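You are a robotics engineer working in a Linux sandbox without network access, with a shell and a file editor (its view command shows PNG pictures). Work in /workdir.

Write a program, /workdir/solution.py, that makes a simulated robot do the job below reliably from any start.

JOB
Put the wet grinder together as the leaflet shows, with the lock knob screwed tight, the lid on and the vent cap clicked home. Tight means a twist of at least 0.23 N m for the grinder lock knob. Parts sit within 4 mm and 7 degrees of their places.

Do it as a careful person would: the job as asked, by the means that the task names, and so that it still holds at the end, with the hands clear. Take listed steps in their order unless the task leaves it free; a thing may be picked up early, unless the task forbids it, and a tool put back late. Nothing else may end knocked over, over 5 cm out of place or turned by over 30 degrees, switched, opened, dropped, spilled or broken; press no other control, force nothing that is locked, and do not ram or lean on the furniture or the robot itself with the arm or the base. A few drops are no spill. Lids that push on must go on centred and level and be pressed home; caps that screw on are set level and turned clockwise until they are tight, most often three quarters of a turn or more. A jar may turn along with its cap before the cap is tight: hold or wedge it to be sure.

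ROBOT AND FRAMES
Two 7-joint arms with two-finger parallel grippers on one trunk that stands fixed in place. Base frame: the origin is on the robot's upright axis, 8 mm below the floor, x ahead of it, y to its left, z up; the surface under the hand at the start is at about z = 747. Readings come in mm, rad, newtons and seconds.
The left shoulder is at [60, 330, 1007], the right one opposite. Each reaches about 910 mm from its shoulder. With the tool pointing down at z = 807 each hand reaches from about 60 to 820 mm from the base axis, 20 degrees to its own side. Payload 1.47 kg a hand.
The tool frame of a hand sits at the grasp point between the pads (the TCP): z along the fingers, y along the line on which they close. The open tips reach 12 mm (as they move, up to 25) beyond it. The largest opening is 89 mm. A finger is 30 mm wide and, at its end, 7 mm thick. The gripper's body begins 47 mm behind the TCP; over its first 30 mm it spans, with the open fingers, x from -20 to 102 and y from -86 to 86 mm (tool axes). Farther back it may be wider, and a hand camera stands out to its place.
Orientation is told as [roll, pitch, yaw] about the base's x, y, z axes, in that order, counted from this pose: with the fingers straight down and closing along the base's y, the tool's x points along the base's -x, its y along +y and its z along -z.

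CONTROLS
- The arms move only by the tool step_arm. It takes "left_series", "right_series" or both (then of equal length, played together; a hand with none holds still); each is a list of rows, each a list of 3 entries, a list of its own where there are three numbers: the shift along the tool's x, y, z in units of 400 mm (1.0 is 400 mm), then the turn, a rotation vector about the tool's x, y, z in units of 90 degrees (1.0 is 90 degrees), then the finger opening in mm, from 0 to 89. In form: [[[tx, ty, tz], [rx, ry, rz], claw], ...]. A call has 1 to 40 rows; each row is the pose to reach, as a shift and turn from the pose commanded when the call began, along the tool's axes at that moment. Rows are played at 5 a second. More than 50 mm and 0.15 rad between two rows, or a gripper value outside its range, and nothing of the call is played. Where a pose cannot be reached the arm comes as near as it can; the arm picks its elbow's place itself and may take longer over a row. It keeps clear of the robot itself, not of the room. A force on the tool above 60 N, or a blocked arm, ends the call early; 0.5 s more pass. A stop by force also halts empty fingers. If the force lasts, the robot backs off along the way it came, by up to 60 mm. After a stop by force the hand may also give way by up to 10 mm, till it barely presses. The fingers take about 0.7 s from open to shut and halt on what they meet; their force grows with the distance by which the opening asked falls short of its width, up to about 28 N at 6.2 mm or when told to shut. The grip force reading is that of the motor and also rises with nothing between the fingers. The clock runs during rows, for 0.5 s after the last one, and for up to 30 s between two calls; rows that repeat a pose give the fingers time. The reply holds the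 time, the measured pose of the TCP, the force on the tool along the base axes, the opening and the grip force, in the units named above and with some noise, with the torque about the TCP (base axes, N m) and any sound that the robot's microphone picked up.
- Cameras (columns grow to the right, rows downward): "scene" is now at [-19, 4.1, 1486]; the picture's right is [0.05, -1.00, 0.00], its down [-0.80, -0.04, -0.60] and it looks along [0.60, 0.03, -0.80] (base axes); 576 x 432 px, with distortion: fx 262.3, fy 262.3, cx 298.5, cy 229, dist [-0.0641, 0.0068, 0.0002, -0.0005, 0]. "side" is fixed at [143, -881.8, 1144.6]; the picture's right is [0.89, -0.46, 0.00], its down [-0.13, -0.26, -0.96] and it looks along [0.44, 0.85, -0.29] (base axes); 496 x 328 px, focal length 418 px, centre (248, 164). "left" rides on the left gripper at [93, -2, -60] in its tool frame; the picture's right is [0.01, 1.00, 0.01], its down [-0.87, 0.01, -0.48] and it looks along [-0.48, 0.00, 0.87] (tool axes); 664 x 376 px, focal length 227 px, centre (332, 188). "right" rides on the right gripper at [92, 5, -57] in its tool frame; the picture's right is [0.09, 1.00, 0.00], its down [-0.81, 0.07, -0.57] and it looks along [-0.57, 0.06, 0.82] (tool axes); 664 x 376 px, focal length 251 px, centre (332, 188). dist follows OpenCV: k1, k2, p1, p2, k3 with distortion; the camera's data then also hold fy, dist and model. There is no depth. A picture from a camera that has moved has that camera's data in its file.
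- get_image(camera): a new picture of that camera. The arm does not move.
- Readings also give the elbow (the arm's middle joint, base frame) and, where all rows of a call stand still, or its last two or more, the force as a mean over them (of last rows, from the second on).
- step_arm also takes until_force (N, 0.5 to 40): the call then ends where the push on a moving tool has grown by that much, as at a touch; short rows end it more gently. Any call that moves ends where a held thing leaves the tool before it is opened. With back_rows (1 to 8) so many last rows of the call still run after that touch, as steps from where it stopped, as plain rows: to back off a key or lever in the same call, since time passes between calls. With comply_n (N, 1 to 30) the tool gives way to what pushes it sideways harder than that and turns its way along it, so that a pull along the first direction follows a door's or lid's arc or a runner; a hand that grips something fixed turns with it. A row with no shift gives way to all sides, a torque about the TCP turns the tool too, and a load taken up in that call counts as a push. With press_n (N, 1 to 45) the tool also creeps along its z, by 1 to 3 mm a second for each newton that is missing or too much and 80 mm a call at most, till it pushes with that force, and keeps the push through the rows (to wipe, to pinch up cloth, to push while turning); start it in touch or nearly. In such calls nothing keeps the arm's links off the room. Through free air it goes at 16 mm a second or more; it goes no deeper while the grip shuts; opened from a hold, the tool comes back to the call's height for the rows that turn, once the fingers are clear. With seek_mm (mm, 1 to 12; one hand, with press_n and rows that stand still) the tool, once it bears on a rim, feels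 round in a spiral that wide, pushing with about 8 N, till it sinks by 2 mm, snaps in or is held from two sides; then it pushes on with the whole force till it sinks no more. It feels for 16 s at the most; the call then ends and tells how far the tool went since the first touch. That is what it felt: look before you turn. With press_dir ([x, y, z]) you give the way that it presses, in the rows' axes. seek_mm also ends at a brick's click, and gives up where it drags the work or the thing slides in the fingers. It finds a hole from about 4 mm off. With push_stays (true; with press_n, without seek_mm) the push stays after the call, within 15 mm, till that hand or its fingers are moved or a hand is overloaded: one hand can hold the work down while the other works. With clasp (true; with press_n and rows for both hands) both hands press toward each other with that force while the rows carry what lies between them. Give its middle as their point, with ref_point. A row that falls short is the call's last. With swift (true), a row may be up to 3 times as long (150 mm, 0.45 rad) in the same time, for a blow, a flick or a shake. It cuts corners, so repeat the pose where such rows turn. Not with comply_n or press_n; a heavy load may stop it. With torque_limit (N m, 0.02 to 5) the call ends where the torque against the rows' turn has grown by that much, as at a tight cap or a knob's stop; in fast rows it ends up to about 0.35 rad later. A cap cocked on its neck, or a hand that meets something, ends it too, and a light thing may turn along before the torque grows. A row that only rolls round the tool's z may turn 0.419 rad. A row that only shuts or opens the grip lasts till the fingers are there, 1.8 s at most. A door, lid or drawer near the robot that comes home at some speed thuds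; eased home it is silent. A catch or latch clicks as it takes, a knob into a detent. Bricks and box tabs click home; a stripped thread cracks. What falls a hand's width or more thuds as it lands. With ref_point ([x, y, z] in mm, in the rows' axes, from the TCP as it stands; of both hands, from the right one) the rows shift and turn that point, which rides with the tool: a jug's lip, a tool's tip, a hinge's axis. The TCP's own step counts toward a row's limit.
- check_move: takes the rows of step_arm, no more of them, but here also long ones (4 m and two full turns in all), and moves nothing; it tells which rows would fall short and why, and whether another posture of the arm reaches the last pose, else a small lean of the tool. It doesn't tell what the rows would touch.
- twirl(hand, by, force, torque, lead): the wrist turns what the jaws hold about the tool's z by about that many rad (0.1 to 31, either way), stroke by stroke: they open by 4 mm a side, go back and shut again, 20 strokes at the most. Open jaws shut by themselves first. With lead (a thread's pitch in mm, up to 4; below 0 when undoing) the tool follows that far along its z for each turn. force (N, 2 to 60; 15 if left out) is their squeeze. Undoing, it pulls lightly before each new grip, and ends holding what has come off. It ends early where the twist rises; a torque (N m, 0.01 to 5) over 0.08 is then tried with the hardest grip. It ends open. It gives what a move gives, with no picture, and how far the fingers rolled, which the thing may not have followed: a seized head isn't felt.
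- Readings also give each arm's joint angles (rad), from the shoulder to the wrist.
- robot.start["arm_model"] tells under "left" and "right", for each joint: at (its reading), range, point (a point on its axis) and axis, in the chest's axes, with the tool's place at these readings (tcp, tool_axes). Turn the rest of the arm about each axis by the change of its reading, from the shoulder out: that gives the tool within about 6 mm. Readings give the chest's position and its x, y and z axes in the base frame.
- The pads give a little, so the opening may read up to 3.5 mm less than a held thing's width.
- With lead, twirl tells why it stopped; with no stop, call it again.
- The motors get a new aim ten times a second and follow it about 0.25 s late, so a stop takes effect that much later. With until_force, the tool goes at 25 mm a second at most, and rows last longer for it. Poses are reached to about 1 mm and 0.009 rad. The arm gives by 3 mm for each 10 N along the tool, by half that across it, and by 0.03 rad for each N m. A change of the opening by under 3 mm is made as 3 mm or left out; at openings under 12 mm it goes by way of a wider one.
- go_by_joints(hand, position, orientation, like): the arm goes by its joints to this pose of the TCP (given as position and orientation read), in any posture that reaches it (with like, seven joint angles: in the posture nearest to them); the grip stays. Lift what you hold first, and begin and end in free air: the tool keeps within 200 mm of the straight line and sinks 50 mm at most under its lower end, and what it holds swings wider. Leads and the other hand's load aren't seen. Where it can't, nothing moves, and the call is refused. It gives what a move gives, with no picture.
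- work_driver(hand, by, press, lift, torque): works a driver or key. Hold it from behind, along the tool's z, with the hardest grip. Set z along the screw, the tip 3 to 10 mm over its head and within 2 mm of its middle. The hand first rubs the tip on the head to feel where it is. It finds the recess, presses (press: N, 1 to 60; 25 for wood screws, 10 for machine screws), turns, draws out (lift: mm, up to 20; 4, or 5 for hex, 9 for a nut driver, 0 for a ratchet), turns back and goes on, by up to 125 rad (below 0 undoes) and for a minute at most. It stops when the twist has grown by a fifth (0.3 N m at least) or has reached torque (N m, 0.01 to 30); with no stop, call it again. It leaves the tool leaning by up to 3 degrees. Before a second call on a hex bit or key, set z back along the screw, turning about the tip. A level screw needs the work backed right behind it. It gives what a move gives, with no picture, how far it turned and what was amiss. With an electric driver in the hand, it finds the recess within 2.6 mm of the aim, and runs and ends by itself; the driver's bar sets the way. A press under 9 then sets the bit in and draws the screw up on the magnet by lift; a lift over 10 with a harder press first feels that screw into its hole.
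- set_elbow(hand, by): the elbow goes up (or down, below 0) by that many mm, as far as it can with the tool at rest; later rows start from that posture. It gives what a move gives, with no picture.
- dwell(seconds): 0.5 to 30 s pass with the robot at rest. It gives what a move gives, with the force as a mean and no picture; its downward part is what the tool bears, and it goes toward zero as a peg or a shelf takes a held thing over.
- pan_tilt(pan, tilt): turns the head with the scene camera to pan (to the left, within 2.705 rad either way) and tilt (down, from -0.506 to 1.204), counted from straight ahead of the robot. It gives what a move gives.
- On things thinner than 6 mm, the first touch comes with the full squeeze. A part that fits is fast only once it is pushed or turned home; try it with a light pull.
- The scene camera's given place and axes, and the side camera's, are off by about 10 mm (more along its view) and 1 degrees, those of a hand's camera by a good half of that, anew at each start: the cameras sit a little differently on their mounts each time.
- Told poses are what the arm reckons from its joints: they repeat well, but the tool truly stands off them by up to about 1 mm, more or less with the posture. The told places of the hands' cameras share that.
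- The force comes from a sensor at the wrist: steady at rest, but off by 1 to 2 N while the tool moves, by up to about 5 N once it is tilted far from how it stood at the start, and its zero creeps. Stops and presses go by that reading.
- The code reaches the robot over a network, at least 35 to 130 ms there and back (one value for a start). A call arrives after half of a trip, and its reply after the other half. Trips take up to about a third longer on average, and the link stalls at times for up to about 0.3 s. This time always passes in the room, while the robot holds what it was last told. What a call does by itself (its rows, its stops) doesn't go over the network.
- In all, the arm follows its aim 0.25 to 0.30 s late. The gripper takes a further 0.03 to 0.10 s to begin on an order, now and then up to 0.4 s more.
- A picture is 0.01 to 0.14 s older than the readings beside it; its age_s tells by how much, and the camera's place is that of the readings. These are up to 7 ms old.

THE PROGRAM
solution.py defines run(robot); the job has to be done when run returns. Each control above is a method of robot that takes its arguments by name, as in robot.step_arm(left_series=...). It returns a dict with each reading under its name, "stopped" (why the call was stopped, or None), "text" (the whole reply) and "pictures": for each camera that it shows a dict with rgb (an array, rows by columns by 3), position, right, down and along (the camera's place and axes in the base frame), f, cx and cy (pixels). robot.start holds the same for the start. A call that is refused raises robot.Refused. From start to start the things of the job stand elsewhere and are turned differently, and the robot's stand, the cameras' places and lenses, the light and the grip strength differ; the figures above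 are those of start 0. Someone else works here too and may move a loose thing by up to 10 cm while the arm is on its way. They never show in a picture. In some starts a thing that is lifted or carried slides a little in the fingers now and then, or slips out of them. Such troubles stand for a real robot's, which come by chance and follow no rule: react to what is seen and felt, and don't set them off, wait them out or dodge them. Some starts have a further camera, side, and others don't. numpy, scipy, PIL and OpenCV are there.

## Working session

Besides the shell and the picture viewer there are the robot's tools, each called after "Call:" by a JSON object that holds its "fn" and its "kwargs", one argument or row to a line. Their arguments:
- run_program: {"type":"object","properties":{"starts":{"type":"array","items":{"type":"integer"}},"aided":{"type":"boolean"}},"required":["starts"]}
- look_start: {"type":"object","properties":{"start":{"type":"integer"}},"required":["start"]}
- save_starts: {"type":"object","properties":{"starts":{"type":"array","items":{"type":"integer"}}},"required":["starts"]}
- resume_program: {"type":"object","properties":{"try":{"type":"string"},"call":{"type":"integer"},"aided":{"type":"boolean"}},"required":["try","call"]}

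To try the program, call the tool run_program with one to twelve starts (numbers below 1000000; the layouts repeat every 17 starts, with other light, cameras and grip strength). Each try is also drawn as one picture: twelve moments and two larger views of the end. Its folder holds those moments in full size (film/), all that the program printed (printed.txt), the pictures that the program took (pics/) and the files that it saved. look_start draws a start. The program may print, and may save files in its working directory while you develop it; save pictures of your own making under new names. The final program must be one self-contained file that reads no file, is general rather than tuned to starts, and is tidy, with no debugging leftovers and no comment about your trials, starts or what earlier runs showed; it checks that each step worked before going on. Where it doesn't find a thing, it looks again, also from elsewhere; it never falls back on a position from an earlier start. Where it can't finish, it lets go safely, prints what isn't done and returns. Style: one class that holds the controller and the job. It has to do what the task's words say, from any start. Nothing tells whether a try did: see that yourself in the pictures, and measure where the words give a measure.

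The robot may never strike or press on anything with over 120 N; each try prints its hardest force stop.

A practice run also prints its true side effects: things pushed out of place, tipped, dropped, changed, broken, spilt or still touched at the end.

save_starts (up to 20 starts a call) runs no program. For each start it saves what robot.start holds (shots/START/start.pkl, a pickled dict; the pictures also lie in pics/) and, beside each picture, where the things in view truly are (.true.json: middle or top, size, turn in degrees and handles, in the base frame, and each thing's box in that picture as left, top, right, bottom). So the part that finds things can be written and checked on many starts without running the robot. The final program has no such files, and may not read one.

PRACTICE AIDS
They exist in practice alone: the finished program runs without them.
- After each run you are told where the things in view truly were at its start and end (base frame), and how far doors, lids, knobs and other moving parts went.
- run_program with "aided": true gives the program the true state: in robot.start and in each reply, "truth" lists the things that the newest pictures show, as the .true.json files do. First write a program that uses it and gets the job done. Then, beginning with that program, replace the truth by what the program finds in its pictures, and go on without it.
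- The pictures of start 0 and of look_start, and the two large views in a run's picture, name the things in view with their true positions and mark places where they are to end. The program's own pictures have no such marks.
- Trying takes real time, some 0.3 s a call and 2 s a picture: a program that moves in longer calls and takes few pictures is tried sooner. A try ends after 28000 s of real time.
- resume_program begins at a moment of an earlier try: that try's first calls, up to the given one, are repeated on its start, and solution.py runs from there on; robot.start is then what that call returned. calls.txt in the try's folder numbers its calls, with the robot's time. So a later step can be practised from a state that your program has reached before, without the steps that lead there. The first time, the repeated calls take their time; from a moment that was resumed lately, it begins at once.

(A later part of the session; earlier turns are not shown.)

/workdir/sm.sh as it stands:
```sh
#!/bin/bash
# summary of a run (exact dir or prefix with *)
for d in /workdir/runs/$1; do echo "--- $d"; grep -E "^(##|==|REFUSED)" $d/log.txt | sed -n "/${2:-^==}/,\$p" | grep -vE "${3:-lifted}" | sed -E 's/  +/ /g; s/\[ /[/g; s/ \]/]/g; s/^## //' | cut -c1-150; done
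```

```bash
cd /workdir && sed -n 1,290p src/e_job.py
```

```text
    # Choosing a grasp

    def part(self, kind):
        return next(part for part in self.parts if part.kind == kind)

    def loose(self, kind):
        return [part for part in self.parts if part.kind == kind and not part.done]

    def twins(self, part):
        return [twin for twin in self.loose(part.kind) if twin is not part and twin.pose is not None]

    def seat(self, part, slot=None):
        """The pose of a part once it is mounted, in its own slot of the holder or in another."""
        height, slot = KINDS[part.kind].seat, part.slot if slot is None else slot
        if part.kind in SLOTS:
            radius = {"stone": 46.5, "wiper": 48.4}[part.kind] * self.scale
            holder = self.part("holder").pose
            return shift(*holder[:2, 3], self.level(height)) @ turn("z", heading(holder) + slot + 90) @ shift(-radius)
        return self.place(y=SOCKET_Y if part.kind == "vent" else 0, z=height) @ turn("z", 90)

    def seated(self, part):
        return mismatch(part.kind, part.pose, self.seat(part)) < 3

    def options(self, arm, part, frame, holds, rise, sway=0):
        """For each hold the tool poses that it allows with the part at a frame, and what they cost the arm."""
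        solids = self.solids(without=part)
        tools = frame @ symmetries(part.kind) @ np.array([hold.tool for hold in holds])[:, None]
        costs = np.where(tools[..., 2, 2] < -0.35, 0, np.inf)
        sways = np.array([about(frame[:3, 3], angle) for angle in {-sway, sway}])
        for move in (*sways, shift(z=rise)):
            some = np.isfinite(costs)
            if some.any():
                costs[some] = np.maximum(costs[some], self.strain(arm, move @ tools[some], solids))
        for hand, missed in part.misses:
            costs += (hand == arm.name) * (0.5 + 3 * (np.einsum("...ij,ij", tools[..., :3, :3], missed[:3, :3]) > 2.9))
        return [Record(tools=poses, costs=cost, width=hold.width, solids=solids, sways=sways)
                for poses, cost, hold in zip(tools, costs, holds)]

    def cheapest(self, option, spare, shorts=(0,), bound=np.inf, early=3):
        """The best of an option's tool poses that leaves the hand room: its cost, the pose, and the height short of it."""
        best, opening = Record(cost=np.inf), min(option.width + spare, WIDE_OPEN)
        for k in np.argsort(option.costs):
            if option.costs[k] >= min(bound, best.cost):
                break
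            raised = np.array([shift(z=short) for short in shorts]) @ option.tools[k]
            room = np.min([self.clearance(sway @ raised, opening, option.solids[THINGS]) for sway in option.sways], 0)
            ground = np.minimum(*(self.clearance(raised, width, option.solids[GROUND]) for width in (option.width, opening)))
            costs = option.costs[k] + early * np.array(shorts) / max(*shorts, 1) + np.maximum(0, 8 - room) ** 2 / 15
            costs[(room < self.margin) | (ground < 0)] = np.inf
            if costs.min() < best.cost:
                best = Record(cost=costs.min(), tool=option.tools[k], short=shorts[costs.argmin()])
        return best

    def plan(self, part, source, target, mounting=True, like=None):
        """The best arm and hold to take a part from one pose to another, or None.

        With like, an earlier plan, only its arm and holds from its side are considered.
        """
        spec = KINDS[part.kind]
        rise, sway, shorts = ((spec.hover - spec.seat) * self.scale, spec.sway, spec.shorts) if mounting else (50, 0, (0,))
        holds = [hold for hold in grasps(part.kind, self.scale) if not like or hold.side == like.hold.side]
        choices = [(hold.cost + takes.costs.min() + gives.costs.min(), arm, hold, takes, gives)
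                   for arm in ([like.arm] if like else self.arms.values())
                   for hold, takes, gives in zip(holds, self.options(arm, part, source, holds, 50),
                                                 self.options(arm, part, target, holds, rise, sway))]
        best, bound = None, np.inf
        for least, arm, hold, takes, gives in sorted(choices, key=first):
            if least >= bound:
                break
            take = self.cheapest(takes, spec.spare, bound=bound - hold.cost - gives.costs.min())
            if take.cost < np.inf:
                give = self.cheapest(gives, 6, shorts, bound - hold.cost - take.cost, spec.early)
                if hold.cost + take.cost + give.cost < bound:
                    bound = hold.cost + take.cost + give.cost
                    best = Record(cost=bound, arm=arm, hold=hold, take=take, give=give, target=target)
        return best

    def stopover(self, part, seat):
        """A plan that puts a part on a free spot of the board, from where it can be mounted.

        A wiper topples easily, so the same fingers best stay round it: the plan then holds the onward plan.
        """
        if not self.plan(part, shift(z=150) @ seat, seat):
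            self.margin = GRAZING
            raise Setback(f"no hand gets the {part.kind} to its place")
        half, axis = np.array(KINDS[part.kind].half) * self.scale, abs(part.pose[2, :3]).argmax()
        stances = [shift(z=half[2])]
        if axis != 2:
            square = Rotation.align_vectors(UP * np.sign(part.pose[2, axis]), part.pose[:3, axis])[0].as_matrix()
            stances.insert(0, pose(square @ part.pose[:3, :3], half[axis] * UP))
        spots = np.array([self.place(x, y) for x in range(-245, -130, 22) for y in range(-360, 300, 22)])
        places = spots[:, :3, 3] + 2 * UP
        merit = gaps(places, self.solids(without=part)[THINGS], 90.0)
        merit -= 0.1 * np.hypot(places[:, 0] - 430, 0.3 * (places[:, 1] - part.pose[1, 3]))
        for _ in range(5):
            k, found = merit.argmax(), []
            merit[np.linalg.norm(places - places[k], axis=1) < 90] = -np.inf
            for yaw, stance in itertools.product(range(0, 360, 45), stances):
                plan = self.plan(part, part.pose, spots[k] @ turn("z", yaw) @ stance, mounting=False)
                if plan:
                    tippy = part.kind == "wiper" and stance[2, 2] == 1
                    plan.onward = tippy and self.plan(part, plan.target, seat, like=plan)
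                    onward = plan.onward or self.plan(part, plan.target, seat)
                    if onward:
                        found.append((plan.cost + onward.cost + 30 * (tippy and not plan.onward), plan))
            if found:
                return min(found, key=first)[1]
        self.margin = GRAZING
        raise Hemmed(f"there is no hold on the {part.kind}")

    def choose(self, kind):
        """The part for a step, with its slot set.

        Of two alike, one that is at its seat, has toppled or stands outside its cradle goes first.
        """
        parts = [part for part in self.loose(kind) if part.pose is not None] or self.loose(kind)[:1]
        if kind not in SLOTS or parts[0].pose is None:
            return parts[0]
        taken = [part.slot for part in self.parts if part.kind == kind and part.done]
        pairs = [(part, slot) for part in parts for slot in SLOTS[kind] if slot not in taken]
        pairs = [(part, slot) for part, slot in pairs if aside(part.pose, self.seat(part, slot)) < 20] or pairs
        plans = [len(pairs) > 1 and self.plan(part, part.pose, self.seat(part, slot)) for part, slot in pairs]
        costs = np.array([plan.cost if plan else 100.0 for plan in plans])
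        cradled = gaps(np.array([part.pose[:3, 3] * (1, 1, 0) for part, _ in pairs]), self.solids()[CRADLES]) < -3
        costs += 0.9 * costs[::-1] + 5 * cradled + [30 * part.setbacks - 50 * toppled(kind, part.pose) for part, _ in pairs]
        part, slot = pairs[costs.argmin()]
        part.slot = slot
        return part

    # Feeling the way down

    def press(self, arm, goal, limit, axis, sway):
        """Pushes down to the height of a pose with a limited force. Tells how far the tool sank.

        The tool gives way sideways and sways about an upright axis, which takes the friction off.
        """
        top = height = self.tool(arm.name)[2, 3]
        drift, depth, stalls = arm.aim[:2, 3] - goal[:2, 3], 2.0, 0
        for count in range(40):
            middle = shift(*drift, height - depth - goal[2, 3]) @ goal
            angles = sway * np.array([0.5, 1, 0.3, -0.3, -1, -0.5, 0]) if sway and count else [0, 0]
            played = self.follow(arm, [about(axis, angle) @ middle for angle in angles])
            force = self.reading(arm, "ft_force") - arm.bias
            sunk, height = height - self.tool(arm.name)[2, 3], self.tool(arm.name)[2, 3]
            stalls = stalls + 1 if (force[2] > 0.85 * limit or depth == 23) and sunk < 0.4 else 0
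            if not played or height < goal[2, 3] + 0.5 or stalls == 2 or (force[2] < 1.2 and top - height > 1.5):
                break
            drift = np.clip(drift + np.clip(force[:2] / 8, -1, 1), -4, 4)
            depth = min(depth + min(3 + force[2] / 8, (limit - force[2]) / 1.8), 23,
                        height - goal[2, 3] + 1 + min(force[2], limit) / 1.5)
        self.glide(arm, pose(goal[:3, :3], self.tool(arm.name)[:3, 3]), speed=40)
        return top - height if played else 0

    def search(self, arm, goal):
        """Taps round the spot where the held part is stuck until it sinks. Tells whether it did."""
        stuck = arm.aim
        for x, y, _ in np.vstack([circle(1.0, 0, 6), circle(2.0, 0, 10)]):
            self.glide(arm, shift(x, y, 1.5) @ stuck, speed=10, until_force=6)
            depth = max(goal[2, 3], stuck[2, 3] - 3)
            self.glide(arm, pose(goal[:3, :3], (*arm.aim[:2, 3], depth)), speed=6, until_force=3)
            if self.tool(arm.name)[2, 3] < stuck[2, 3] - 1.3:
                return True
        self.glide(arm, shift(z=1) @ stuck, speed=10, until_force=6)
        return False

    def lower(self, arm, final, short):
        """Lowers the held part, slowly near its gates, to the tool's final pose or so far short of it.

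        Tells whether it got far enough to be let go.
        """
        spec, seat = KINDS[arm.held.kind], final[2, 3]
        gates = [seat + (gate - spec.seat) * self.scale for gate in (*spec.gates, spec.seat)]
        goal = shift(z=short or -8) @ final
        for _ in range(40):
            height = arm.aim[2, 3]
            if height < goal[2, 3] + 0.5:
                return True
            near = [gate - 4 for gate in gates if gate - 3.5 < height <= gate + 3.5]
            end = max([goal[2, 3]] + (near or [gate + 3 for gate in gates if gate + 3.5 < height]))
            if self.glide(arm, pose(goal[:3, :3], (*arm.aim[:2, 3], end)), speed=7 if near else 25, until_force=3):
                continue
            if arm.aim[2, 3] < seat + min(spec.slack, 8) and spec.push <= GENTLE:
                return True
            sunk = self.press(arm, goal, spec.push, (goal @ arm.hold)[:3, 3], spec.sway)
            if arm.aim[2, 3] < seat + (spec.slack if sunk < 1 else min(spec.slack, 8)):
                return True
            if sunk < 1 and not self.search(arm, goal):
                break
        return False

    # Handling

    def seize(self, arm, part, hold):
        """Shuts the fingers on a part."""
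        if abs(self.grip(arm, hold.width - 10) - hold.width + 1) > 4.5:
            raise Setback(f"the fingers missed the {part.kind}")
        arm.held, arm.hold, arm.width = part, inverse(hold.tool), hold.width
        arm.source, self.snapped = arm.aim @ arm.hold, False

    def lift(self, arm):
        self.nudge(arm, 14 * UP, speed=35)
        self.nudge(arm, 40 * UP, speed=100)
        self.note(arm, arm.held, "lifted")

    def release(self, arm):
        """Opens the fingers a little and draws the hand up."""
        part, arm.held = arm.held, None
        if part:
            part.pose = self.tool(arm.name) @ arm.hold
        self.grip(arm, self.reading(arm, "opening") + 7)
        self.nudge(arm, 20 * UP, speed=25, until_force=6)
        self.rise(arm)

    def set_down(self, arm, frame):
        """Stands the held part at a pose on the board or the table."""
        tool = frame @ inverse(arm.hold)
        self.travel(arm, shift(z=45) @ tool)
        if self.glide(arm, shift(z=10) @ tool, speed=25, until_force=3):
            self.glide(arm, shift(z=-8) @ tool, speed=8, until_force=2.5)

    def reach_down(self, arm, part, take):
        """Lowers the open fingers round a part."""
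        if not self.glide(arm, shift(z=4) @ take, speed=25, until_force=3):
            raise Hemmed(f"the fingers met something at the {part.kind}")
        if not self.glide(arm, take, speed=10, until_force=3):
            self.nudge(arm, UP)

    def unmoved(self, arm, part, planned, leeway):
        """Looks at a part from close by. Tells whether it lies about as it was thought to."""
        if not self.sight(part, self.picture(arm)):
            part.decoys.append(part.pose)
            raise Setback(f"the {part.kind} is not where it was")
        part.home, part.decoys = None, []
        return mismatch(part.kind, planned, part.pose) < leeway

    def pick(self, part, seat):
        """Picks a part up for its seat, as it is last seen from close by. Gives the plan."""
        for leeway in (3, 4, 5, 7):
            plan, planned = self.plan(part, part.pose, seat) or self.stopover(part, seat), part.pose
            arm, grasp = plan.arm, inverse(planned) @ plan.take.tool
            part.tried = [(arm.name, plan.take.tool), (arm.name, plan.give.tool)]
            opening = plan.hold.width + KINDS[part.kind].spare
            self.glide(arm, arm.aim, claw=max(opening, 60))
            self.travel(arm, shift(z=50) @ plan.take.tool)
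            if self.unmoved(arm, part, planned, leeway):
                self.glide(arm, shift(z=25) @ unspun(part.kind, part.pose, planned) @ grasp, speed=60, claw=opening, wait=1)
                if self.unmoved(arm, part, planned, leeway):
                    self.reach_down(arm, part, unspun(part.kind, part.pose, planned) @ grasp)
                    self.seize(arm, part, plan.hold)
                    self.lift(arm)
                    return plan
            self.rise(arm)
        raise Setback(f"the {part.kind} does not stay in one place")

    def fetch(self, part, seat):
        """Gets a part into a hand in a hold that suits its seat, changing the hold on the board if need be."""
        for _ in range(3):
            plan = self.pick(part, seat)
            if plan.target is seat:
                return plan
            arm = plan.arm
            self.set_down(arm, plan.give.tool @ arm.hold)
            arm.held, part.pose = None, plan.target
            if plan.onward:
                self.grip(arm, plan.hold.width + 4)
                self.glide(arm, plan.onward.take.tool, speed=30, wait=1)
                self.note(arm, part, "pivoted")
                self.seize(arm, part, plan.onward.hold)
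                self.lift(arm)
                return plan.onward
            self.release(arm)
        raise Setback(f"no hold suits the {part.kind}")

    def carry(self, plan):
        """Takes the held part over its seat, with a look at both. Gives the tool's pose with the part seated."""
        arm, kind, holder = plan.arm, plan.arm.held.kind, self.part("holder")
        rise = (KINDS[kind].hover - KINDS[kind].seat) * self.scale
        turned = inverse(plan.target) @ plan.give.tool @ inverse(plan.hold.tool)
        back = -35 * unit(np.cross(UP, plan.give.tool[:3, 1]))
        lookout = self.reachable(arm, [shift(*share * back[:2], rise + more) @ plan.give.tool
                                       for share in (1, 0) for more in (30, 15, 0)])
        self.travel(arm, lookout)
        view = self.picture(arm)
        self.sight_held(arm, view)
        if kind != "drum":
            self.sight_base([view], 4)
        if kind in SLOTS and not self.sight(holder, view, 2 * PLAIN):
            for view in self.looks(arm, (holder.pose[:3, 3], 240, 0, 5)):
                self.sight(holder, view, 2 * PLAIN)
```

```bash
cd /workdir && sed -n 290,519p src/e_job.py
```

```text
                self.sight(holder, view, 2 * PLAIN)
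            self.travel(arm, lookout)
        final = self.seat(arm.held) @ turned @ inverse(arm.hold)
        self.glide(arm, self.reachable(arm, [shift(z=rise + more) @ final for more in (30, 20, 10, 0)]))
        self.glide(arm, shift(z=rise) @ final, speed=80, wait=2)
        arm.bias = self.reading(arm, "ft_force")
        self.note(arm, arm.held, "hover")
        return final

    def put_on(self, part):
        """Fetches a part and lowers it onto its seat. Gives the arm, which still holds it."""
        plan = self.fetch(part, self.seat(part))
        for _ in range(2):
            if self.lower(plan.arm, self.carry(plan), plan.give.short):
                return plan.arm
            self.rise(plan.arm)
        raise Setback(f"the {part.kind} sticks above its place")

    def come_over(self, part, seat, holds, spare, shorts=(0,)):
        """Brings the hand that suits best over a seat. Gives the arm, the hold and its pose at the seat."""
        spec = KINDS[part.kind]
        rise = (spec.hover - spec.seat) * self.scale
        best, bound = None, np.inf
        for arm in self.arms.values():
            for hold, gives in zip(holds, self.options(arm, part, seat, holds, rise, spec.sway)):
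                extra = hold.cost + distance(arm.aim, seat) / 500
                give = self.cheapest(gives, spare, shorts, bound - extra)
                if give.cost + extra < bound:
                    best, bound = (arm, hold, give), give.cost + extra
        if not best:
            self.margin = GRAZING
            raise Setback(f"no hand gets at the {part.kind}")
        arm, hold, give = best
        self.travel(arm, shift(z=rise) @ give.tool)
        self.grip(arm, hold.width + spare)
        arm.bias = self.reading(arm, "ft_force")
        return arm, hold, give

    def work_down(self, part, seat):
        """Takes a new hold of a part that is on its way to its seat and lowers it. Gives the arm."""
        height = part.pose[2, 3] - seat[2, 3]
        shorts = [short for short in KINDS[part.kind].shorts if short <= height - 8] or [0]
        arm, hold, give = self.come_over(part, seat, grasps(part.kind, self.scale), 8, shorts)
        self.glide(arm, shift(z=min(height + 25, arm.aim[2, 3] - give.tool[2, 3])) @ give.tool, speed=70)
        self.reach_down(arm, part, shift(z=height + 1) @ give.tool)
        self.seize(arm, part, hold)
        self.lower(arm, give.tool, give.short)
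        return arm

    def touch(self, part, frame, spots):
        """Sets the shut fingers on one of some spots of a part. Gives the arm and the tool's pose with the part at a frame."""
        holds = [Record(tool=spot @ attitude(0, lean) @ shift(15, 0, -tip_reach(0)), width=0, cost=((lean - 20) / 15) ** 2)
                 for lean in range(5, 50, 5) for spot in spots]
        arm, _, give = self.come_over(part, frame, holds, 0)
        if self.glide(arm, shift(z=12) @ give.tool, speed=25, until_force=3):
            self.glide(arm, shift(z=-14) @ give.tool, speed=8, until_force=2.5)
        return arm, give.tool

    def drag(self, part):
        """Draws a part that is hemmed in toward open space, each time another way, with the fingertips on its top."""
        skin, things = apply(part.pose, self.skin(part.kind)), self.solids(without=part)[THINGS]
        ways = circle(40, 0, 18)
        room = gaps(skin + np.linspace(ways / 3, ways, 3)[:, :, None], things)
        merit = gaps(part.pose[:3, 3] + ways + 60 * UP, things, 120.0) + 5 * room.min(2).clip(max=3).mean(0)
        way = ways[np.argmax(merit - sum(30 * (unit(ways) @ unit(pull) > 0.6) for pull in part.pulls))]
        part.pulls.append(way)
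        top = inverse(part.pose) @ shift(*part.pose[:2, 3], skin[:, 2].max())
        arm, _ = self.touch(part, part.pose, [top @ turn("z", side) for side in range(-90, 91, 45)])
        self.nudge(arm, -1.5 * UP)
        self.nudge(arm, way - UP, speed=15, until_force=GENTLE)
        self.note(arm, part, f"dragged {way.round()}")
        self.nudge(arm, 30 * UP, speed=60)

    def click(self, arm):
        """Pushes down until something has snapped in, aiming toward the shoulder because the arm gives outward."""
        way = unit(0.22 * unit((arm.points[0] - arm.aim[:3, 3]) * (1, 1, 0)) - UP)
        for force in (0.6 * FIRM, FIRM):
            if not self.snapped:
                self.glide(arm, arm.aim, wait=11, press_n=force, press_dir=(way @ arm.aim[:3, :3]).tolist())

    def push_home(self, part):
        """Presses a part onto its seat with the fingertips, firmly if it is to click, and notes how high it stands."""
        top, seat = KINDS[part.kind].half[2] * self.scale, self.seat(part)
        arm, home = self.touch(part, seat, [shift(z=top) @ turn("z", side) for side in (0, 180)])
        if arm.aim[2, 3] > home[2, 3] + 2.5:
            self.press(arm, shift(z=-8) @ home, GENTLE, seat[:3, 3], 0)
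        if part.fastenings:
            self.click(arm)
            part.fastenings = 0 if self.snapped else part.fastenings - 1
        part.pose = shift(z=self.tool(arm.name)[2, 3] - home[2, 3]) @ seat
        self.note(arm, part, f"pushed {(part.pose - seat)[2, 3]:.1f} {part.fastenings}")
        self.nudge(arm, (15 + 45 * (part.kind == "vent")) * UP, speed=60, wait=1)
        arm.aim = self.tool(arm.name)
        self.rise(arm)

    def twist(self, arm, axis):
        """The torque on the tool about an upright axis, in N m."""
        lever = (self.tool(arm.name)[:3, 3] - axis) / 1000
        return self.reading(arm, "torque")[2] + np.cross(lever, self.reading(arm, "ft_force") - arm.bias)[2]

    def strokes(self, arm, knob, axis):
        """The pose from which the hand best turns the knob, and the angle of a stroke: whole lobes of it."""
        angles = np.arange(-150, 151, 10)
        tools = np.array([about(axis, angle) @ shift(z=-6) @ arm.aim for angle in angles])
        solids = self.solids(without=knob)
        bad = ~np.isfinite(self.strain(arm, tools, solids)) | (self.clearance(tools, arm.width + 9, solids[LEAFLET]) < 12)
        low = max([-160, *angles[bad & (angles < 0)]]) + 35
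        high = min([160, *angles[bad & (angles > 0)]]) - 10
        stroke = np.clip(45 * ((high - low) // 45), 45, 135)
        self.note(arm, knob, f"range {low} {high} stroke {stroke}")
        return about(axis, np.clip(stroke / 2, low + stroke, high)) @ arm.aim, stroke

    def square_up(self, arm, axis):
        """Centres the holder, which tightening drags through its play on the shaft: it follows the knob if that goes slowly."""
        self.orbit(arm, axis, 2)
        for _ in range(4):
            lag = self.sight_lag(self.picture(arm))
            self.note(arm, self.part("holder"), f"lag {lag} nominal {heading(self.base) + 90:.1f}")
            self.note(arm, self.part("knob"), "lag")
            if lag < 1:
                break
            self.orbit(arm, axis, min(lag, 3), pace=0.08)

    def screw(self, arm):
        """Turns the knob, which stands on the thread, clockwise stroke by stroke until it is tight."""
        knob, axis, entry, hard = arm.held, self.base[:3, 3], arm.aim, 0
        knob.pose, arm.held = self.tool(arm.name) @ arm.hold, None
        start, stroke = self.strokes(arm, knob, axis)
        self.nudge(arm, -2.5 * UP)
        self.orbit(arm, axis, heading(start @ inverse(arm.aim)))
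        self.orbit(arm, axis, -stroke, torque_limit=TIGHT)
        self.nudge(arm, 2 * UP)
        for _ in range(int(9 * 360 / stroke)):
            self.glide(arm, arm.aim, claw=arm.width + 9)
            self.orbit(arm, axis, heading(start @ inverse(arm.aim)))
            arm.aim, start = self.tool(arm.name), shift(z=-stroke / 360) @ start
            self.glide(arm, start, wait=1)
            zero = self.twist(arm, axis)
            if abs(self.grip(arm, 0) - arm.width) > 4:
                raise Setback("the knob came off the thread")
            stopped = not self.orbit(arm, axis, -stroke, stroke / 360, torque_limit=TIGHT)
            twists = [0, self.twist(arm, axis) - zero]
            while stopped and len(twists) < 8 and min(twists[-2:]) < TIGHT:
                self.orbit(arm, axis, -4, wait=2)
                twists.append(self.twist(arm, axis) - zero)
            hard += max(twists) > 0.75 * TIGHT
            if max(twists) > 0.2: self.note(arm, knob, f"twists {np.round(twists, 2)}")
            if min(twists[-2:]) > TIGHT or hard == 3:
                self.square_up(arm, axis)
                self.grip(arm, arm.width + 9)
                self.orbit(arm, axis, heading(entry @ inverse(arm.aim)))
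                return
        raise Setback("the knob does not get tight")

    # The job

    def back_off(self):
        """Puts back what a hand holds and draws the hands into free air."""
        for arm in self.arms.values():
            if arm.held:
                self.rise(arm)
                self.set_down(arm, arm.source)
            if self.reading(arm, "opening") > arm.claw + 2:
                self.release(arm)
            self.rise(arm)

    def advance(self, part):
        """Does the next thing that a part needs. Tells whether it is known to be in place.

        A stone hardly shows against the drum's floor, so for it the height that the hand feels counts.
        """
        if self.seated(part) and not part.fastenings:
            return True
        if not (part.kind == "vent" and self.seated(part)):
            threaded = aside(part.pose, self.seat(part)) < 4 and part.kind not in ("vent", "lid")
            arm = self.work_down(part, self.seat(part)) if threaded else self.put_on(part)
            if part.kind == "knob":
                self.screw(arm)
                part.fastenings = 0
            self.release(arm)
        if part.kind == "vent" or (part.kind == "stone" and not self.seated(part)):
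            self.push_home(part)
        return part.kind == "stone" and -6 < (part.pose - self.seat(part))[2, 3] < 3.5

    def mount(self, kind):
        """Works on one step of the leaflet until a look shows that it is done."""
        self.margin, hemmed = ROOMY, 0
        part = self.choose(kind)
        for attempt in range(14):
            try:
                if attempt or part.pose is None:
                    self.back_off()
                    self.locate(part)
                    part = self.choose(kind)
                if hemmed == 3:
                    hemmed = 1
                    self.drag(part)
                elif self.advance(part):
                    part.pose, part.done = self.seat(part), True
                    return
            except Setback as setback:
                if "dev drop" in str(setback): self.trace("SETBACK", str(setback)); continue
                print(f"Trying again: {setback}.")
                part.misses, part.tried, part.setbacks = part.misses + part.tried, [], part.setbacks + 1
                hemmed += isinstance(setback, Hemmed) and part.pose[2, 3] < self.level(DECK)
                self.trace("SETBACK", str(setback))
        raise Setback(f"the {kind} could not be put on")

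    def work(self):
        """Does the whole job, and leaves the hands empty and clear whatever comes of it."""
        steps = list(STEPS)
        try:
            self.survey()
            while steps:
                self.mount(steps[0])
                steps.pop(0)
            print("The grinder is put together.")
        except Exception as trouble:
            if not isinstance(trouble, Setback): DEBUG.append(print(__import__("traceback").format_exc()))
            print(f"Stopped: {trouble}. Not done: {', '.join(steps)}.")
        try:
            self.back_off()
            for arm in self.arms.values():
                self.travel(arm, arm.rest)
        except Setback as setback:
            print(f"The hands stay where they are: {setback}.")


def run(robot):
    Assembler(robot).work()
```

```bash
cd /workdir && cat src/c_arm.py src/d_sight.py | cut -c1-200
```

```text
class Assembler:
    """The controller of the two arms, and the job."""

    def __init__(self, robot):
        self.robot = robot
        self.state = dict(robot.start)
        self.arms = {hand: self.read_arm(hand) for hand in HANDS}
        self.scale = 1.03
        self.base = None
        self.parts = []
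        self.margin = ROOMY
        self.snapped = False

    # Readings and plain moves

    def read_arm(self, hand):
        model, chest = self.state["arm_model"][hand], np.array(self.state["chest position"])
        axes = Rotation.from_matrix(np.array(model["tool_axes"]).T).as_matrix()
        side = 1 if hand == "left" else -1
        return Record(name=hand, at=np.array(model["at"]), limits=np.array(model["range"]),
                      points=model["point"] + chest, axes=unit(np.array(model["axis"])),
                      tool=pose(axes, model["tcp"] + chest), aim=self.tool(hand), claw=WIDE_OPEN,
                      rest=shift(330, side * 500, 1090) @ attitude(side * 30, 20), side=side,
                      held=None, hold=None, bias=np.zeros(3), lens=None)

    def tool(self, hand):
        angles = Rotation.from_euler("xyz", self.state[hand + "_orientation"])
        return pose(angles.as_matrix() @ np.diag([-1.0, 1.0, -1.0]), self.state[hand + "_position"])

    def reading(self, arm, name):
        return np.array(self.state[f"{arm.name}_{name}"], float)

    def call(self, control, **arguments):
        try:
            reply = getattr(self.robot, control)(**arguments)
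        except self.robot.Refused as refusal:
            raise Setback(f"the robot refused a move ({refusal})") from refusal
        self.state.update(reply)
        self.snapped |= "snap" in reply.get("heard", "")
        return reply

    def check_load(self, arm):
        if arm.held and self.reading(arm, "opening") < arm.width - 6:
            part, arm.held = arm.held, None
            part.pose = self.tool(arm.name) @ arm.hold
            raise Setback(f"the {part.kind} slipped out of the fingers")

    def follow(self, arm, poses, **stops):
        """Plays tool poses as rows. Tells whether they were played to the end."""
        steps = inverse(arm.aim) @ np.array(poses)
        twists = Rotation.from_matrix(steps[:, :3, :3]).as_rotvec(degrees=True)
        rows = [[(way / 400).tolist(), (twist / 90).tolist(), arm.claw] for way, twist in zip(steps[:, :3, 3], twists)]
        reply = self.call("step_arm", **{arm.name + "_series": rows}, **stops)
        played = not reply["stopped"] and "out of reach" not in reply["text"]
        arm.aim = poses[-1] if played else self.tool(arm.name)
        self.check_load(arm)
        return played

    def glide(self, arm, goal, speed=150.0, claw=None, wait=0, **stops):
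        """Moves the tool along a straight line. Tells whether it got to its end."""
        arm.claw = arm.claw if claw is None else float(np.clip(claw, 0, WIDE_OPEN))
        twist = Rotation.from_matrix(arm.aim[:3, :3].T @ goal[:3, :3]).magnitude()
        count = int(np.clip(np.ceil(max(5 * distance(arm.aim, goal) / speed, twist / 0.12)), 1, 40 - wait))
        shares = np.minimum(np.arange(1, count + wait + 1) / count, 1)
        return self.follow(arm, poses_between(arm.aim, goal, shares), **stops)

    def orbit(self, arm, axis, angle, sink=0.0, pace=8.0, wait=0, **stops):
        """Turns the tool about an upright axis, by so many degrees a row, while it sinks."""
        shares = np.linspace(0, 1, int(np.ceil(abs(angle) / pace + 0.01)) + 1)[1:]
        poses = [shift(z=-sink * k) @ about(axis, angle * k) @ arm.aim for k in [*shares] + [1] * wait]
        return self.follow(arm, poses, **stops)

    def nudge(self, arm, way, **options):
        return self.glide(arm, shift(*way) @ arm.aim, **options)

    def grip(self, arm, opening):
        self.glide(arm, arm.aim, claw=opening, wait=2)
        return float(self.reading(arm, "opening"))

    # The room

    def place(self, x=0.0, y=0.0, z=0.0):
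        """A frame at nominal coordinates of the grinder."""
        return self.base @ shift(x * self.scale, y * self.scale, z * self.scale)

    def level(self, height):
        return self.base[2, 3] + height * self.scale

    def skin(self, kind):
        """Points on the outside of a part, in its frame."""
        half = np.array(KINDS[kind].half) * self.scale
        if kind in ("wiper", "holder"):
            return box_points(-half, half, 12)
        if kind == "stone":
            rings = [circle(half[1], -half[0], 24), circle(half[1], 15 * self.scale, 24), circle(9, half[0], 8)]
            return apply(turn("y", 90), np.vstack(rings))
        radii = np.arange(half[0], 0, -14)
        return np.vstack([circle(r, z, int(r / 2) + 8) for r in radii for z in (-half[2], half[2])])

    def load(self, arm):
        """Points on what a hand holds, in the tool's frame."""
        return apply(arm.hold, self.skin(arm.held.kind)) if arm.held else None

    def solids(self, without=None):
        """Upright prisms round the table and the board, then the leaflet, the grinder, the cradles and the parts."""
        size = self.scale
        found = [prism(self.place(x, y), a * size, b * size, self.level(top), corner * size) for x, y, a, b, top, corner in FIXTURES]
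        for part in self.parts:
            if part is without or part.pose is None or any(arm.held is part for arm in self.arms.values()):
                continue
            flattest = part.pose[:3, np.argmin(abs(part.pose[2, :3]) + (0, 0.1, 0.1))]
            axes = turn("z", np.degrees(np.arctan2(flattest[1], flattest[0])))
            round_plan = part.kind not in ("wiper", "holder", "stone") and abs(part.pose[2, 2]) > 0.7
            wall = 4.0 if part.kind == "drum" and part.pose[2, 2] > 0.99 else None
            skin = self.skin(part.kind)
            for piece in np.array_split(skin[skin[:, 2].argsort()], 4 if part.kind == "wiper" and tilt(part.pose) > 3 else 1):
                points = apply(axes.T @ part.pose, piece)
                low, high = points.min(0), points.max(0)
                a, b, _ = (high - low) / 2
                found.append(prism(axes @ shift(*(low + high) / 2), a, b, high[2], min(a, b) if round_plan else 0, wall))
        return found

    def clearance(self, tools, opening, solids, load=None):
        """How far the hand, with its load, stays from the solids at each of these poses. Its body counts as padded."""
        points = hand_points(round(opening))
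        points = points if load is None else np.vstack([points, load])
        padding = np.clip(-1 - points[:, 2] / 10, 0, 4)
        return (gaps(apply(np.reshape(tools, (-1, 4, 4)), points), solids, 34.0) - padding).min(1)

    def link_clearance(self, arm, joints, solids):
        """How far the wrist and the forearm stay from the solids, the arms' feet and the resting arm."""
        tools, points, _ = forward(arm, joints)
        spine = [tools[:, :3, 3] - 190 * tools[:, :3, 2], tools[:, :3, 3] - 250 * tools[:, :3, 2],
                 points[:, 5], (points[:, 5] + points[:, 3]) / 2, points[:, 3]]
        robot = [prism(shift(*each.points[0]), 115, 115, each.points[0, 2] + 60, 115) for each in self.arms.values()]
        robot += [prism(other.rest @ shift(90), 210, 90, 1500, 60) for other in self.arms.values() if other is not arm]
        room = gaps(np.stack(spine, 1), solids, 90.0) - (45, 50, 55, 55, 60)
        own = gaps(np.stack(spine[:3], 1), robot, 90.0) - 55
        return np.minimum(room.min(1), own.min(1))

    def strain(self, arm, tools, solids):
        """A cost of each tool pose for the arm: infinite where it can't take it."""
        joints, reached = postures(arm, tools)
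        cost = (joints ** 2) @ (0, 0, 0.5, 0, 0.15, 0, 0.06) + 4 * np.maximum(0, 1.0 - joints[:, 3]) ** 2
        cost += 10 * np.maximum(0, joints[:, 3] - 2.6) ** 2 + np.clip(20 * (0.3 - joints[:, 5]), 0, 7)
        cost += (np.maximum(0, -arm.side * np.reshape(tools, (-1, 4, 4))[:, 1, 3] - 60) / 100) ** 2
        return np.where(reached & (self.link_clearance(arm, joints, solids) > 10), cost, np.inf)

    def reachable(self, arm, tools):
        """The first of some tool poses that the arm can take with room to spare, or else the last."""
        solids = self.solids()
        good = np.isfinite(self.strain(arm, tools, solids)) & (self.clearance(tools, arm.claw, solids, self.load(arm)) > 10)
        return tools[np.argmax([*good[:-1], True])]

    def waypoints(self, arm, goal):
        """The tool's pose, its goal, and poses that a way between them might pass."""
        stops = [arm.aim, goal, arm.rest]
        for end in (arm.aim, goal):
            rises = [self.level(height) - end[2, 3] for height in (110, 170, 230, 290, 350)]
            stops += [shift(z=rise) @ end for rise in rises if rise > 10]
            inward = unit((arm.points[0] - end[:3, 3]) * (1, 1, 0))
            for way, angle, rise in ((50, 0, 30), (120, 0, 80), (70, 60, 10), (70, -60, 10)):
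                stops.append(shift(*apply(turn("z", angle), way * inward + rise * UP)[0]) @ end)
        for y, height in itertools.product((40, 240), (290, 370)):
            stops.append(shift(450, arm.side * y, self.level(height)) @ attitude(-arm.side * 15, 30))
        return np.array(stops)

    def route(self, arm, goal, margin):
        """The shortest way through free air to a pose, as tool poses with their joint angles; empty if there is none."""
        solids, load, stops = self.solids(), self.load(arm), self.waypoints(arm, goal)
        joints, usable = postures(arm, stops)
        joints[0] = self.reading(arm, "joint angles")
        room = self.clearance(stops, arm.claw, solids, load)
        usable[2:] &= room[2:] > margin
        least = min(0, self.link_clearance(arm, joints[:2], solids).min() - 2)

        @lru_cache(maxsize=None)
        def free(a, b):
            count = 8 + int(distance(stops[a], stops[b]) / 12 + 6 * abs(joints[a] - joints[b]).max())
            path = np.linspace(joints[a], joints[b], count)
            tools = forward(arm, path)[0]
            tools[:, :3, 3] += np.linspace((stops[a] - tools[0])[:3, 3], (stops[b] - tools[-1])[:3, 3], count)
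            astray = (tools - np.linspace(stops[a], stops[b], count))[:, :3, 3]
            wanted = np.min([room[k] - 2 + 0.15 * np.linalg.norm((tools - stops[k])[:, :3, 3], axis=1) for k in (a, b)], 0)
            return (np.linalg.norm(astray, axis=1).max() < 150 and astray[:, 2].min() > -35
                    and self.link_clearance(arm, path, solids).min() > least
                    and (plumb(stops[a], stops[b])
                         or (self.clearance(tools, arm.claw, solids, load) >= np.minimum(wanted, margin)).all()))

        lengths = 0.6 + abs(joints - joints[:, None]).max(2) + np.linalg.norm((stops - stops[:, None])[..., :3, 3], axis=2) / 200
        lengths[:, ~usable] = np.inf
        while True:
            way, before = [1], dijkstra(lengths, indices=0, return_predecessors=True)[1]
            while before[way[0]] >= 0:
                way.insert(0, before[way[0]])
            blocked = next((leg for leg in itertools.pairwise(way) if not free(*leg)), None)
            if not blocked:
                return [(stops[k], joints[k]) for k in way[1:]]
            lengths[blocked] = np.inf

    def travel(self, arm, goal):
        """Takes the hand through free air to a pose, after the other hand has made room."""
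        for other in self.arms.values():
            if other is not arm and distance(other.aim, other.rest) > 30 and goal is not arm.rest:
                self.travel(other, other.rest)
        legs = self.route(arm, goal, 22) or self.route(arm, goal, 10)
        if not legs:
            self.unwind(arm)
            legs = self.route(arm, goal, 10)
        if not legs:
            raise Setback(f"the {arm.name} hand has no free way")
        for stop, joints in legs:
            near = distance(arm.aim, stop) < 60 and abs(joints - self.reading(arm, "joint angles")).max() < 0.4
            if not ((near or plumb(arm.aim, stop)) and self.glide(arm, stop, speed=80 if near else 150)):
                self.swing(arm, stop, joints)

    def unwind(self, arm):
        """Draws the hand up and straight back to its rest, where the arm takes its usual posture."""
        self.trace("UNWIND", arm.name)
        self.nudge(arm, max(0, self.level(320) - arm.aim[2, 3]) * UP)
        for goal in (pose(arm.aim[:3, :3], arm.rest[:3, 3]), arm.rest):
            line = poses_between(arm.aim, goal, np.linspace(0, 1, 40))
            if self.clearance(line, arm.claw, self.solids(), self.load(arm)).min() > 10:
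                self.glide(arm, goal)
        if distance(arm.aim, arm.rest) < 200:
            self.swing(arm, arm.rest)

    def rise(self, arm):
        """Draws the hand straight up until it is in free air."""
        heights = np.arange(0, 260, 10)
        room = self.clearance([shift(z=height) @ arm.aim for height in heights], arm.claw, self.solids(), self.load(arm))
        if room[0] < 24:
            self.nudge(arm, heights[np.argmax(room >= 24)] * UP, speed=70)

    def swing(self, arm, goal, joints=None, halvings=3):
        """Takes the arm to a pose by its joints, and in shorter legs where the robot finds no way."""
        joints = postures(arm, goal)[0][0] if joints is None else joints
        angles = Rotation.from_matrix(goal[:3, :3] @ np.diag([-1.0, 1.0, -1.0])).as_euler("xyz")
        try:
            arrived = not self.call("go_by_joints", hand=arm.name, position=goal[:3, 3].tolist(),
                                    orientation=angles.tolist(), like=joints.tolist())["stopped"]
            arm.aim = goal if arrived else self.tool(arm.name)
        except Setback:
            middle = (self.reading(arm, "joint angles") + joints) / 2
            if halvings and abs(joints - middle).max() > 0.25:
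                self.swing(arm, forward(arm, middle[None])[0][0], middle, halvings - 1)
                self.swing(arm, goal, joints, halvings - 1)
                return
            arrived = distance(arm.aim, goal) < 150 and self.glide(arm, goal)
        self.check_load(arm)
        if not arrived:
            raise Setback(f"the {arm.name} hand was stopped on its way")

    def viewpoint(self, arm, target, reach, swing, slant):
        """A free tool pose that shows a target from about so far, so far round and so far from above."""
        bearing = np.degrees(np.arctan2(*(target - arm.points[0])[1::-1]))
        tools, costs = [], []
        for farther, around, flatter in itertools.product((0, 40, 90, 150), range(-90, 91, 15), (-20, -10, 0, 10, 20, 30)):
            frame = attitude(bearing + swing + around, 22 + slant + flatter)
            offset = apply(frame, LENS + (reach + farther) * apply(turn("y", -22), UP)[0])[0]
            tools.append(shift(*target - offset) @ frame)
            costs.append(farther / 30 + abs(around) / 20 + abs(flatter) / 8)
        tools, solids = np.array(tools), self.solids()
        costs = costs + self.strain(arm, tools, solids) / 2
< truncated lines 267-282 >
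...   """Views from those of some viewpoints that the hand can get to."""
        views = []
        for wish in wishes:
            try:
                self.travel(arm, self.viewpoint(arm, *wish))
            except Setback as setback:
                print(f"A view is left out: {setback}.")
                continue
            if not arm.held and arm.claw < WIDE_OPEN:
                self.grip(arm, WIDE_OPEN)
            views.append(self.picture(arm))
        return views

    def tour(self, arm):
        """Views of the grinder and of the hand's side of the table."""
        k = arm.side
        wishes = ((-60, -40, 50, 400, -60 * k, 15), (-60, -40, 50, 400, 45 * k, 25), (-200, 60 * k - 35, 0, 330, 20 * k, 10),
                  (-170, 310 * k - 35, 0, 340, 0, 15), (-20, 330 * k - 35, 30, 340, -20 * k, 20))
        views = self.looks(arm, *[(self.place(*wish[:3])[:3, 3], *wish[3:]) for wish in wishes])
        if not views:
            raise Setback(f"the {arm.name} hand gets no view of the table")
        return views

    def scenery(self, without=None):
        """The placed solids that can hide something."""
        solids = placed("base", self.base, self.scale)
        for part in self.parts:
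            if part is not without and part.pose is not None:
                solids += placed(part.kind, part.pose, self.scale)
        return solids

    def survey(self):
        """Finds the grinder, calibrates the hands' cameras on the scene and finds the parts."""
        views = []
        for arm in self.arms.values():
            self.swing(arm, arm.rest)
        for arm in self.arms.values():
            own = []
            for y, azimuth in ((200, -15), (120, 0), (280, -35)):
                self.swing(arm, shift(430, y * arm.side, 1090) @ attitude(azimuth * arm.side, 45))
                own.append(self.picture(arm))
                self.base = rough_base(views + own)
                if self.base is not None:
                    break
            else:
                raise Setback("the grinder's base is not to be seen")
            own += self.tour(arm)
            self.travel(arm, arm.rest)
            arm.lens = Record(offset=calibrate(own), white=colour_at(own, apply(self.base, circle(35, DECK, 24))),
                              table=colour_at(own, apply(self.base, round_board(45))))
            views += [adjust(view, arm.lens) for view in own]
        _, self.base, self.scale = fine_base(self.base, views)
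        for arm in self.arms.values():
            self.level_camera(arm, [view for view in views if view.hand == arm.name])
        for kind in SEARCH_ORDER:
            self.parts.append(Part(kind, FASTENINGS.get(kind, 0)))
            self.find(self.parts[-1], views)

    def level_camera(self, arm, views):
        """Corrects a camera's offset so that it sees the grinder at the height that both cameras agree on."""
        seen, _ = refine("bench", self.base, self.scale, views, [], (9, 9, 9, 0, 0, 0, 0))
        upward = unit(np.mean([view.camera[2, :3] for view in views], 0))
        arm.lens.offset = arm.lens.offset @ shift(*upward * (self.base - seen)[2, 3])
        for view in views:
            adjust(view, arm.lens)

    def rests(self, kind, spot, fallen):
        """The ways in which a part can rest about a spot: for each its poses and how loosely they hold."""
        radius, _, height = np.array(KINDS[kind].half) * self.scale
        board, step = self.base[2, 3], -TABLE * self.scale
        local = apply(inverse(self.base), spot)[0, :2] - BOARD[:2, 3] * self.scale
        beyond = abs(local) - BOARD_HALF * self.scale
        outward = self.base[:3, beyond.argmax()] * np.sign(local[beyond.argmax()])
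        spins = [turn("z", angle) for angle in range(0, KINDS[kind].period, 10)]
        grounds = [board] * bool(beyond.max() < 12) + [board - step] * bool(beyond.max() > min(radius, height) - 12)
        found = [([shift(*spot[:2], ground + height) @ spin for spin in spins], LEVEL) for ground in grounds]
        if -10 < beyond.max() < radius + 12:
            frames = []
            for span in np.linspace(max(radius, 1.4 * step), max(2 * radius, 1.5 * step), 7):
                slope = np.arcsin(step / span)
                out = (span - radius) * np.cos(slope) + height * np.sin(slope) - beyond.max()
                middle = (*(spot + out * outward)[:2], board - step + radius * np.sin(slope) + height * np.cos(slope))
                astride = pose(Rotation.from_rotvec(np.cross(UP, outward) * slope).as_matrix(), middle)
                frames += [astride @ spin for spin in spins if abs(out) < 12]
            found += [(frames, TILTED)] * bool(frames)
        for ground, (axis, angle) in itertools.product(grounds, TOPPLED.get(kind, ()) if fallen else ()):
            lowest = min(apply(placement, solid.corners @ PLAN + z * UP)[:, 2].min()
                         for solid, placement in placed(kind, turn(axis, angle), self.scale) for z in (solid.low, solid.high))
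            frames = [shift(*spot[:2], ground - lowest) @ turn("z", yaw) @ turn(axis, angle) for yaw in range(0, 360, 10)]
            found += [(frames, TILTED if abs(angle) > 55 else LEANING)] + [(frames, LEVEL)] * (abs(angle) == 90)
        return found

    def spots(self, part, views, fallen):
        """The likeliest places of a part by its colour and size, each with its worth."""
        half = np.array(KINDS[part.kind].half) * self.scale
        radius = 25.5 * self.scale if part.kind == "lid" else half[0]
        solids, merit, found = self.solids(without=part), 0, []
        for height in {half[2], half.min() if fallen else half[2]}:
            points = map_points(self.base[2, 3] + 1.8 * height)
            points[..., 2] += TABLE * (gaps(map_points(self.level(-5)), solids[BOARD_ONLY]) > 0)
            colour = colour_map(part.kind, views, points) * (gaps(points - 5 * UP, solids[THINGS]) > 0)
            contrast = ring_mean(colour, 0, radius + 1) - 1.3 * ring_mean(colour, radius + 4, 1.5 * radius + 8)
            merit = np.maximum(merit, contrast)
        if part.home is not None:
            merit *= np.interp(np.linalg.norm(points[..., :2] - part.home[:2], axis=2), (115, 220), (1, 0.25))
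        least = max(0.35 * merit.max(), 0.03)
        while merit.max() >= least and len(found) < 7:
            found.append((points.reshape(-1, 3)[merit.argmax()], merit.max()))
            merit[np.linalg.norm(points - found[-1][0], axis=2) < 12 + radius / 2] = 0
        return found

    def odds(self, part, frame, spread):
        """How likely a pose of a part is in itself: less so where it was sought in vain, overlaps or lacks a prop."""
        things, fallen = self.solids(without=part)[THINGS], toppled(part.kind, frame)
        doubts = sum(distance(frame, decoy) < 10 for decoy in part.decoys)
        doubts += sum(aside(frame, twin.pose) < (25 if fallen else 15) for twin in self.twins(part))
        doubts += gaps(frame[:3, 3], things) < (-2 if fallen else min(0.8 * KINDS[part.kind].half[1], 8))
        if fallen and spread is TILTED:
            doubts += 0.35 * (gaps(apply(frame, 0.8 * self.skin(part.kind)) - 6 * UP, things).min() > 0)
        return 0.6 ** doubts * (1 if spread is LEVEL else np.interp(tilt(frame), (3, 6), (0.8, 0.98)))

    def find(self, part, views, fallen=False):
        """Searches the views for a part, wherever it lies. Tells whether it was found."""
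        radius, others, fits = KINDS[part.kind].half[0] * self.scale, self.scenery(without=part), []
        shifts = lattice(PLAN, min(6 + 0.4 * radius, 18), 1.5)
        for spot, worth in self.spots(part, views, fallen):
            showing = [view for view in views if sample(view.free, project(view, spot[None]))[0] > 0.5]
            near = sorted(showing, key=lambda view: np.linalg.norm(view.camera[:3, 3] - spot))[:5]
            for frames, spread in self.rests(part.kind, spot, fallen) if near else ():
                score, frame = match(part.kind, frames, self.scale, near, others, shifts, spread)
                DEBUG.append((part.kind, worth, score, frame))
                if score > part.plain and all(distance(frame, twin.pose) > 10 for twin in self.twins(part)):
                    fits.append((score * self.odds(part, frame, spread), worth, frame))
        if fits:
            place = max(fits, key=lambda fit: fit[0] * fit[1] ** 1.5)[2]
            part.pose = max((fit for fit in fits if distance(fit[2], place) <= radius * fallen), key=first)[2]
            part.pose = righted(part.kind, part.pose)
        return bool(fits)

    def find_again(self, part, views):
        """Searches the views for a part that has moved or toppled, and for its twin if that was close to it."""
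        twins = [twin for twin in self.twins(part) if part.pose is not None and aside(twin.pose, part.pose) < 80]
        for twin in twins:
            twin.pose = None
        return [self.find(each, views, fallen=True) for each in (part, *twins)][0]

    def sight(self, part, view, least=PLAIN):
        """Fits the pose of a part that is at rest to a view from close by. Tells whether it shows there.

        The pose is left as it is where one view can't settle it: from low down, and for a toppled wiper or spring.
        """
        spins = [angle for angle in range(-15, 16, 3) if abs(angle) < KINDS[part.kind].period]
        leans, spread = [0], LEVEL if tilt(part.pose) < 0.8 else (5, 5, 0.1, 0.5, 0.5, 8, 0)
        vague = part.kind in ("wiper", "spring") and toppled(part.kind, part.pose)
        if vague:
            least = 0.6 * PLAIN
        elif part.kind == "wiper":
            leans, spread, least = [-8, -4, 0, 4, 8], LEANING, part.plain
        frames = [about(part.pose[:3, 3], spin) @ part.pose @ turn("x", lean) for spin in spins for lean in leans]
        score, frame = match(part.kind, frames, self.scale, [view], self.scenery(without=part), lattice(PLAN, 8, 1), spread)
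        self.trace("sight", part.kind, score, frame)
        if score > least and angle_between((view.camera - frame)[:3, 3], UP) < 58 and not vague:
            part.pose = righted(part.kind, frame)
        return score > least

    def sight_held(self, arm, view):
        """Fits the pose of the held part in the fingers to a view."""
        kind, believed = arm.held.kind, view.tool @ arm.hold
        axes = turn("z", heading(view.tool @ turn("z", 90)) - 90)[:3, :3]
        frames = [believed @ turn("z", spin) for spin in range(0, KINDS[kind].period if kind in ("coupling", "knob") else 1, 5)]
        score, frame = match(kind, frames, self.scale, [view], [], lattice(axes.T[::2], 14, 0.5),
                             (0.3, 0.02, 0.3, 0.03, 0.3, 0.1, 0), favour=0.7, axes=axes)
        self.trace("held", kind, score, frame, believed)
        if score > arm.held.plain:
            arm.hold = inverse(view.tool) @ unspun(kind, frame, believed)
        elif arm.held.plain > PLAIN:
            raise Setback(f"the {kind} sits askew in the fingers")
        arm.held.pose = view.tool @ arm.hold

    def sight_base(self, views, leeway):
        """Follows the grinder, with all that is on it, where it has slid or turned."""
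        known = [part for part in self.parts if part.pose is not None]
        others = [solid for part in known for solid in placed(part.kind, part.pose, self.scale)]
        drum = self.part("drum")
        kind = "grinder" if drum in known and distance(drum.pose, self.seat(drum)) < 20 else "base"
        fits = []
        for angle in (0, -2, 2):
            score, frame = match(kind, [self.base @ turn("z", angle)], self.scale, views, others, lattice(PLAN, leeway, 1),
                                 (0.5, 0.5, 0, 0, 0, 0.1, 0), favour=0.3)
            fits.append((score * (0.92 if angle else 1), frame))
        score, frame = max(fits, key=first)
        self.trace("base", "base", score, frame, self.base)
        if score > 2 * PLAIN:
            for part in known:
                if part.done:
                    part.pose = frame @ inverse(self.base) @ part.pose
            self.base = frame

    def sight_seated(self, part, seat, views):
        """Looks for a part on its seat or on the way down to it. Tells whether it is there."""
        spec = KINDS[part.kind]
        frames = [seat @ turn("z", spin) for spin in range(-20, 21, 5) if abs(spin) < spec.period and part.kind not in SLOTS]
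        heights = np.arange(-3, spec.gates[0] - spec.seat + 5, 0.7) * self.scale
        score, frame = match(part.kind, frames or [seat], self.scale, views, self.scenery(without=part),
                             heights[:, None] * UP, (0.1, 0.1, 1, 0.15, 0.15, 3, 0), favour=0.2)
        self.trace("seated", part.kind, score, frame, seat)
        if score > PLAIN:
            height = frame[2, 3] - seat[2, 3]
            part.pose = shift(z=-height if -6 < height < spec.blur else 0) @ frame
        return score > PLAIN

    def sight_lag(self, view):
        """How far clockwise the holder stands from square with the grinder, as its wipers show; 0 where they don't."""
        holder, wipers = self.part("holder"), [part for part in self.parts if part.kind == "wiper"]
        holder.pose, lags, scores = self.seat(holder), np.arange(-7, 7.1, 0.5), 0
        for wiper in wipers:
            frames, others = [about(self.base[:3, 3], -lag) @ self.seat(wiper) for lag in lags], self.scenery(without=wiper)
            scores += np.concatenate([support("wiper", frame, self.scale, [view], others) for frame in frames])
        return lags[scores.argmax()] if scores.max() > 2 * PLAIN else 0

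    def locate(self, part):
        """Finds out where a part is now: at its seat, near where it was last, or anywhere."""
        busy = max(self.arms.values(), key=lambda arm: distance(arm.aim, arm.rest))
        seat, views, seen = self.seat(part), [], False
        for swing in (0, 60 * busy.side) if part.pose is not None and aside(part.pose, seat) < 20 else ():
            views += self.looks(busy, ((2 * seat + part.pose)[:3, 3] / 3, 190, swing, 30))
            if views:
                self.sight_base(views, 6)
                seen = self.sight_seated(part, self.seat(part), views)
            if seen and self.seated(part):
                return
        if part.home is None and part.pose is not None:
            part.home = np.r_[part.pose[:2, 3], self.level(20)]
        if not seen and part.pose is not None and len(part.decoys) < 2:
            arm = self.arms[HANDS[int(part.home[1] < 0)]]
            views = self.looks(arm, (part.home, 300, -30, 5), (part.home, 300, 30, 25), (part.home, 340, 0, -10))
            seen = views and self.find_again(part, views)
        if not seen:
            views = [view for arm in self.arms.values() for view in self.tour(arm)]
            self.sight_base(views, 30)
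            if not self.find_again(part, views):
                part.pose = None
                raise Setback(f"the {part.kind} is not to be seen")
```

```bash
cd /workdir && for r in 035_start100 035_start83 035_start32 035_start49 035_start66 038_start32; do ./sm.sh $r "== lid" "XXXX"; done 2>&1 | cut -c1-170 | head -90
```

```text
--- /workdir/runs/035_start100
--- /workdir/runs/035_start83
--- /workdir/runs/035_start32
--- /workdir/runs/035_start49
--- /workdir/runs/035_start66
--- /workdir/runs/038_start32
```

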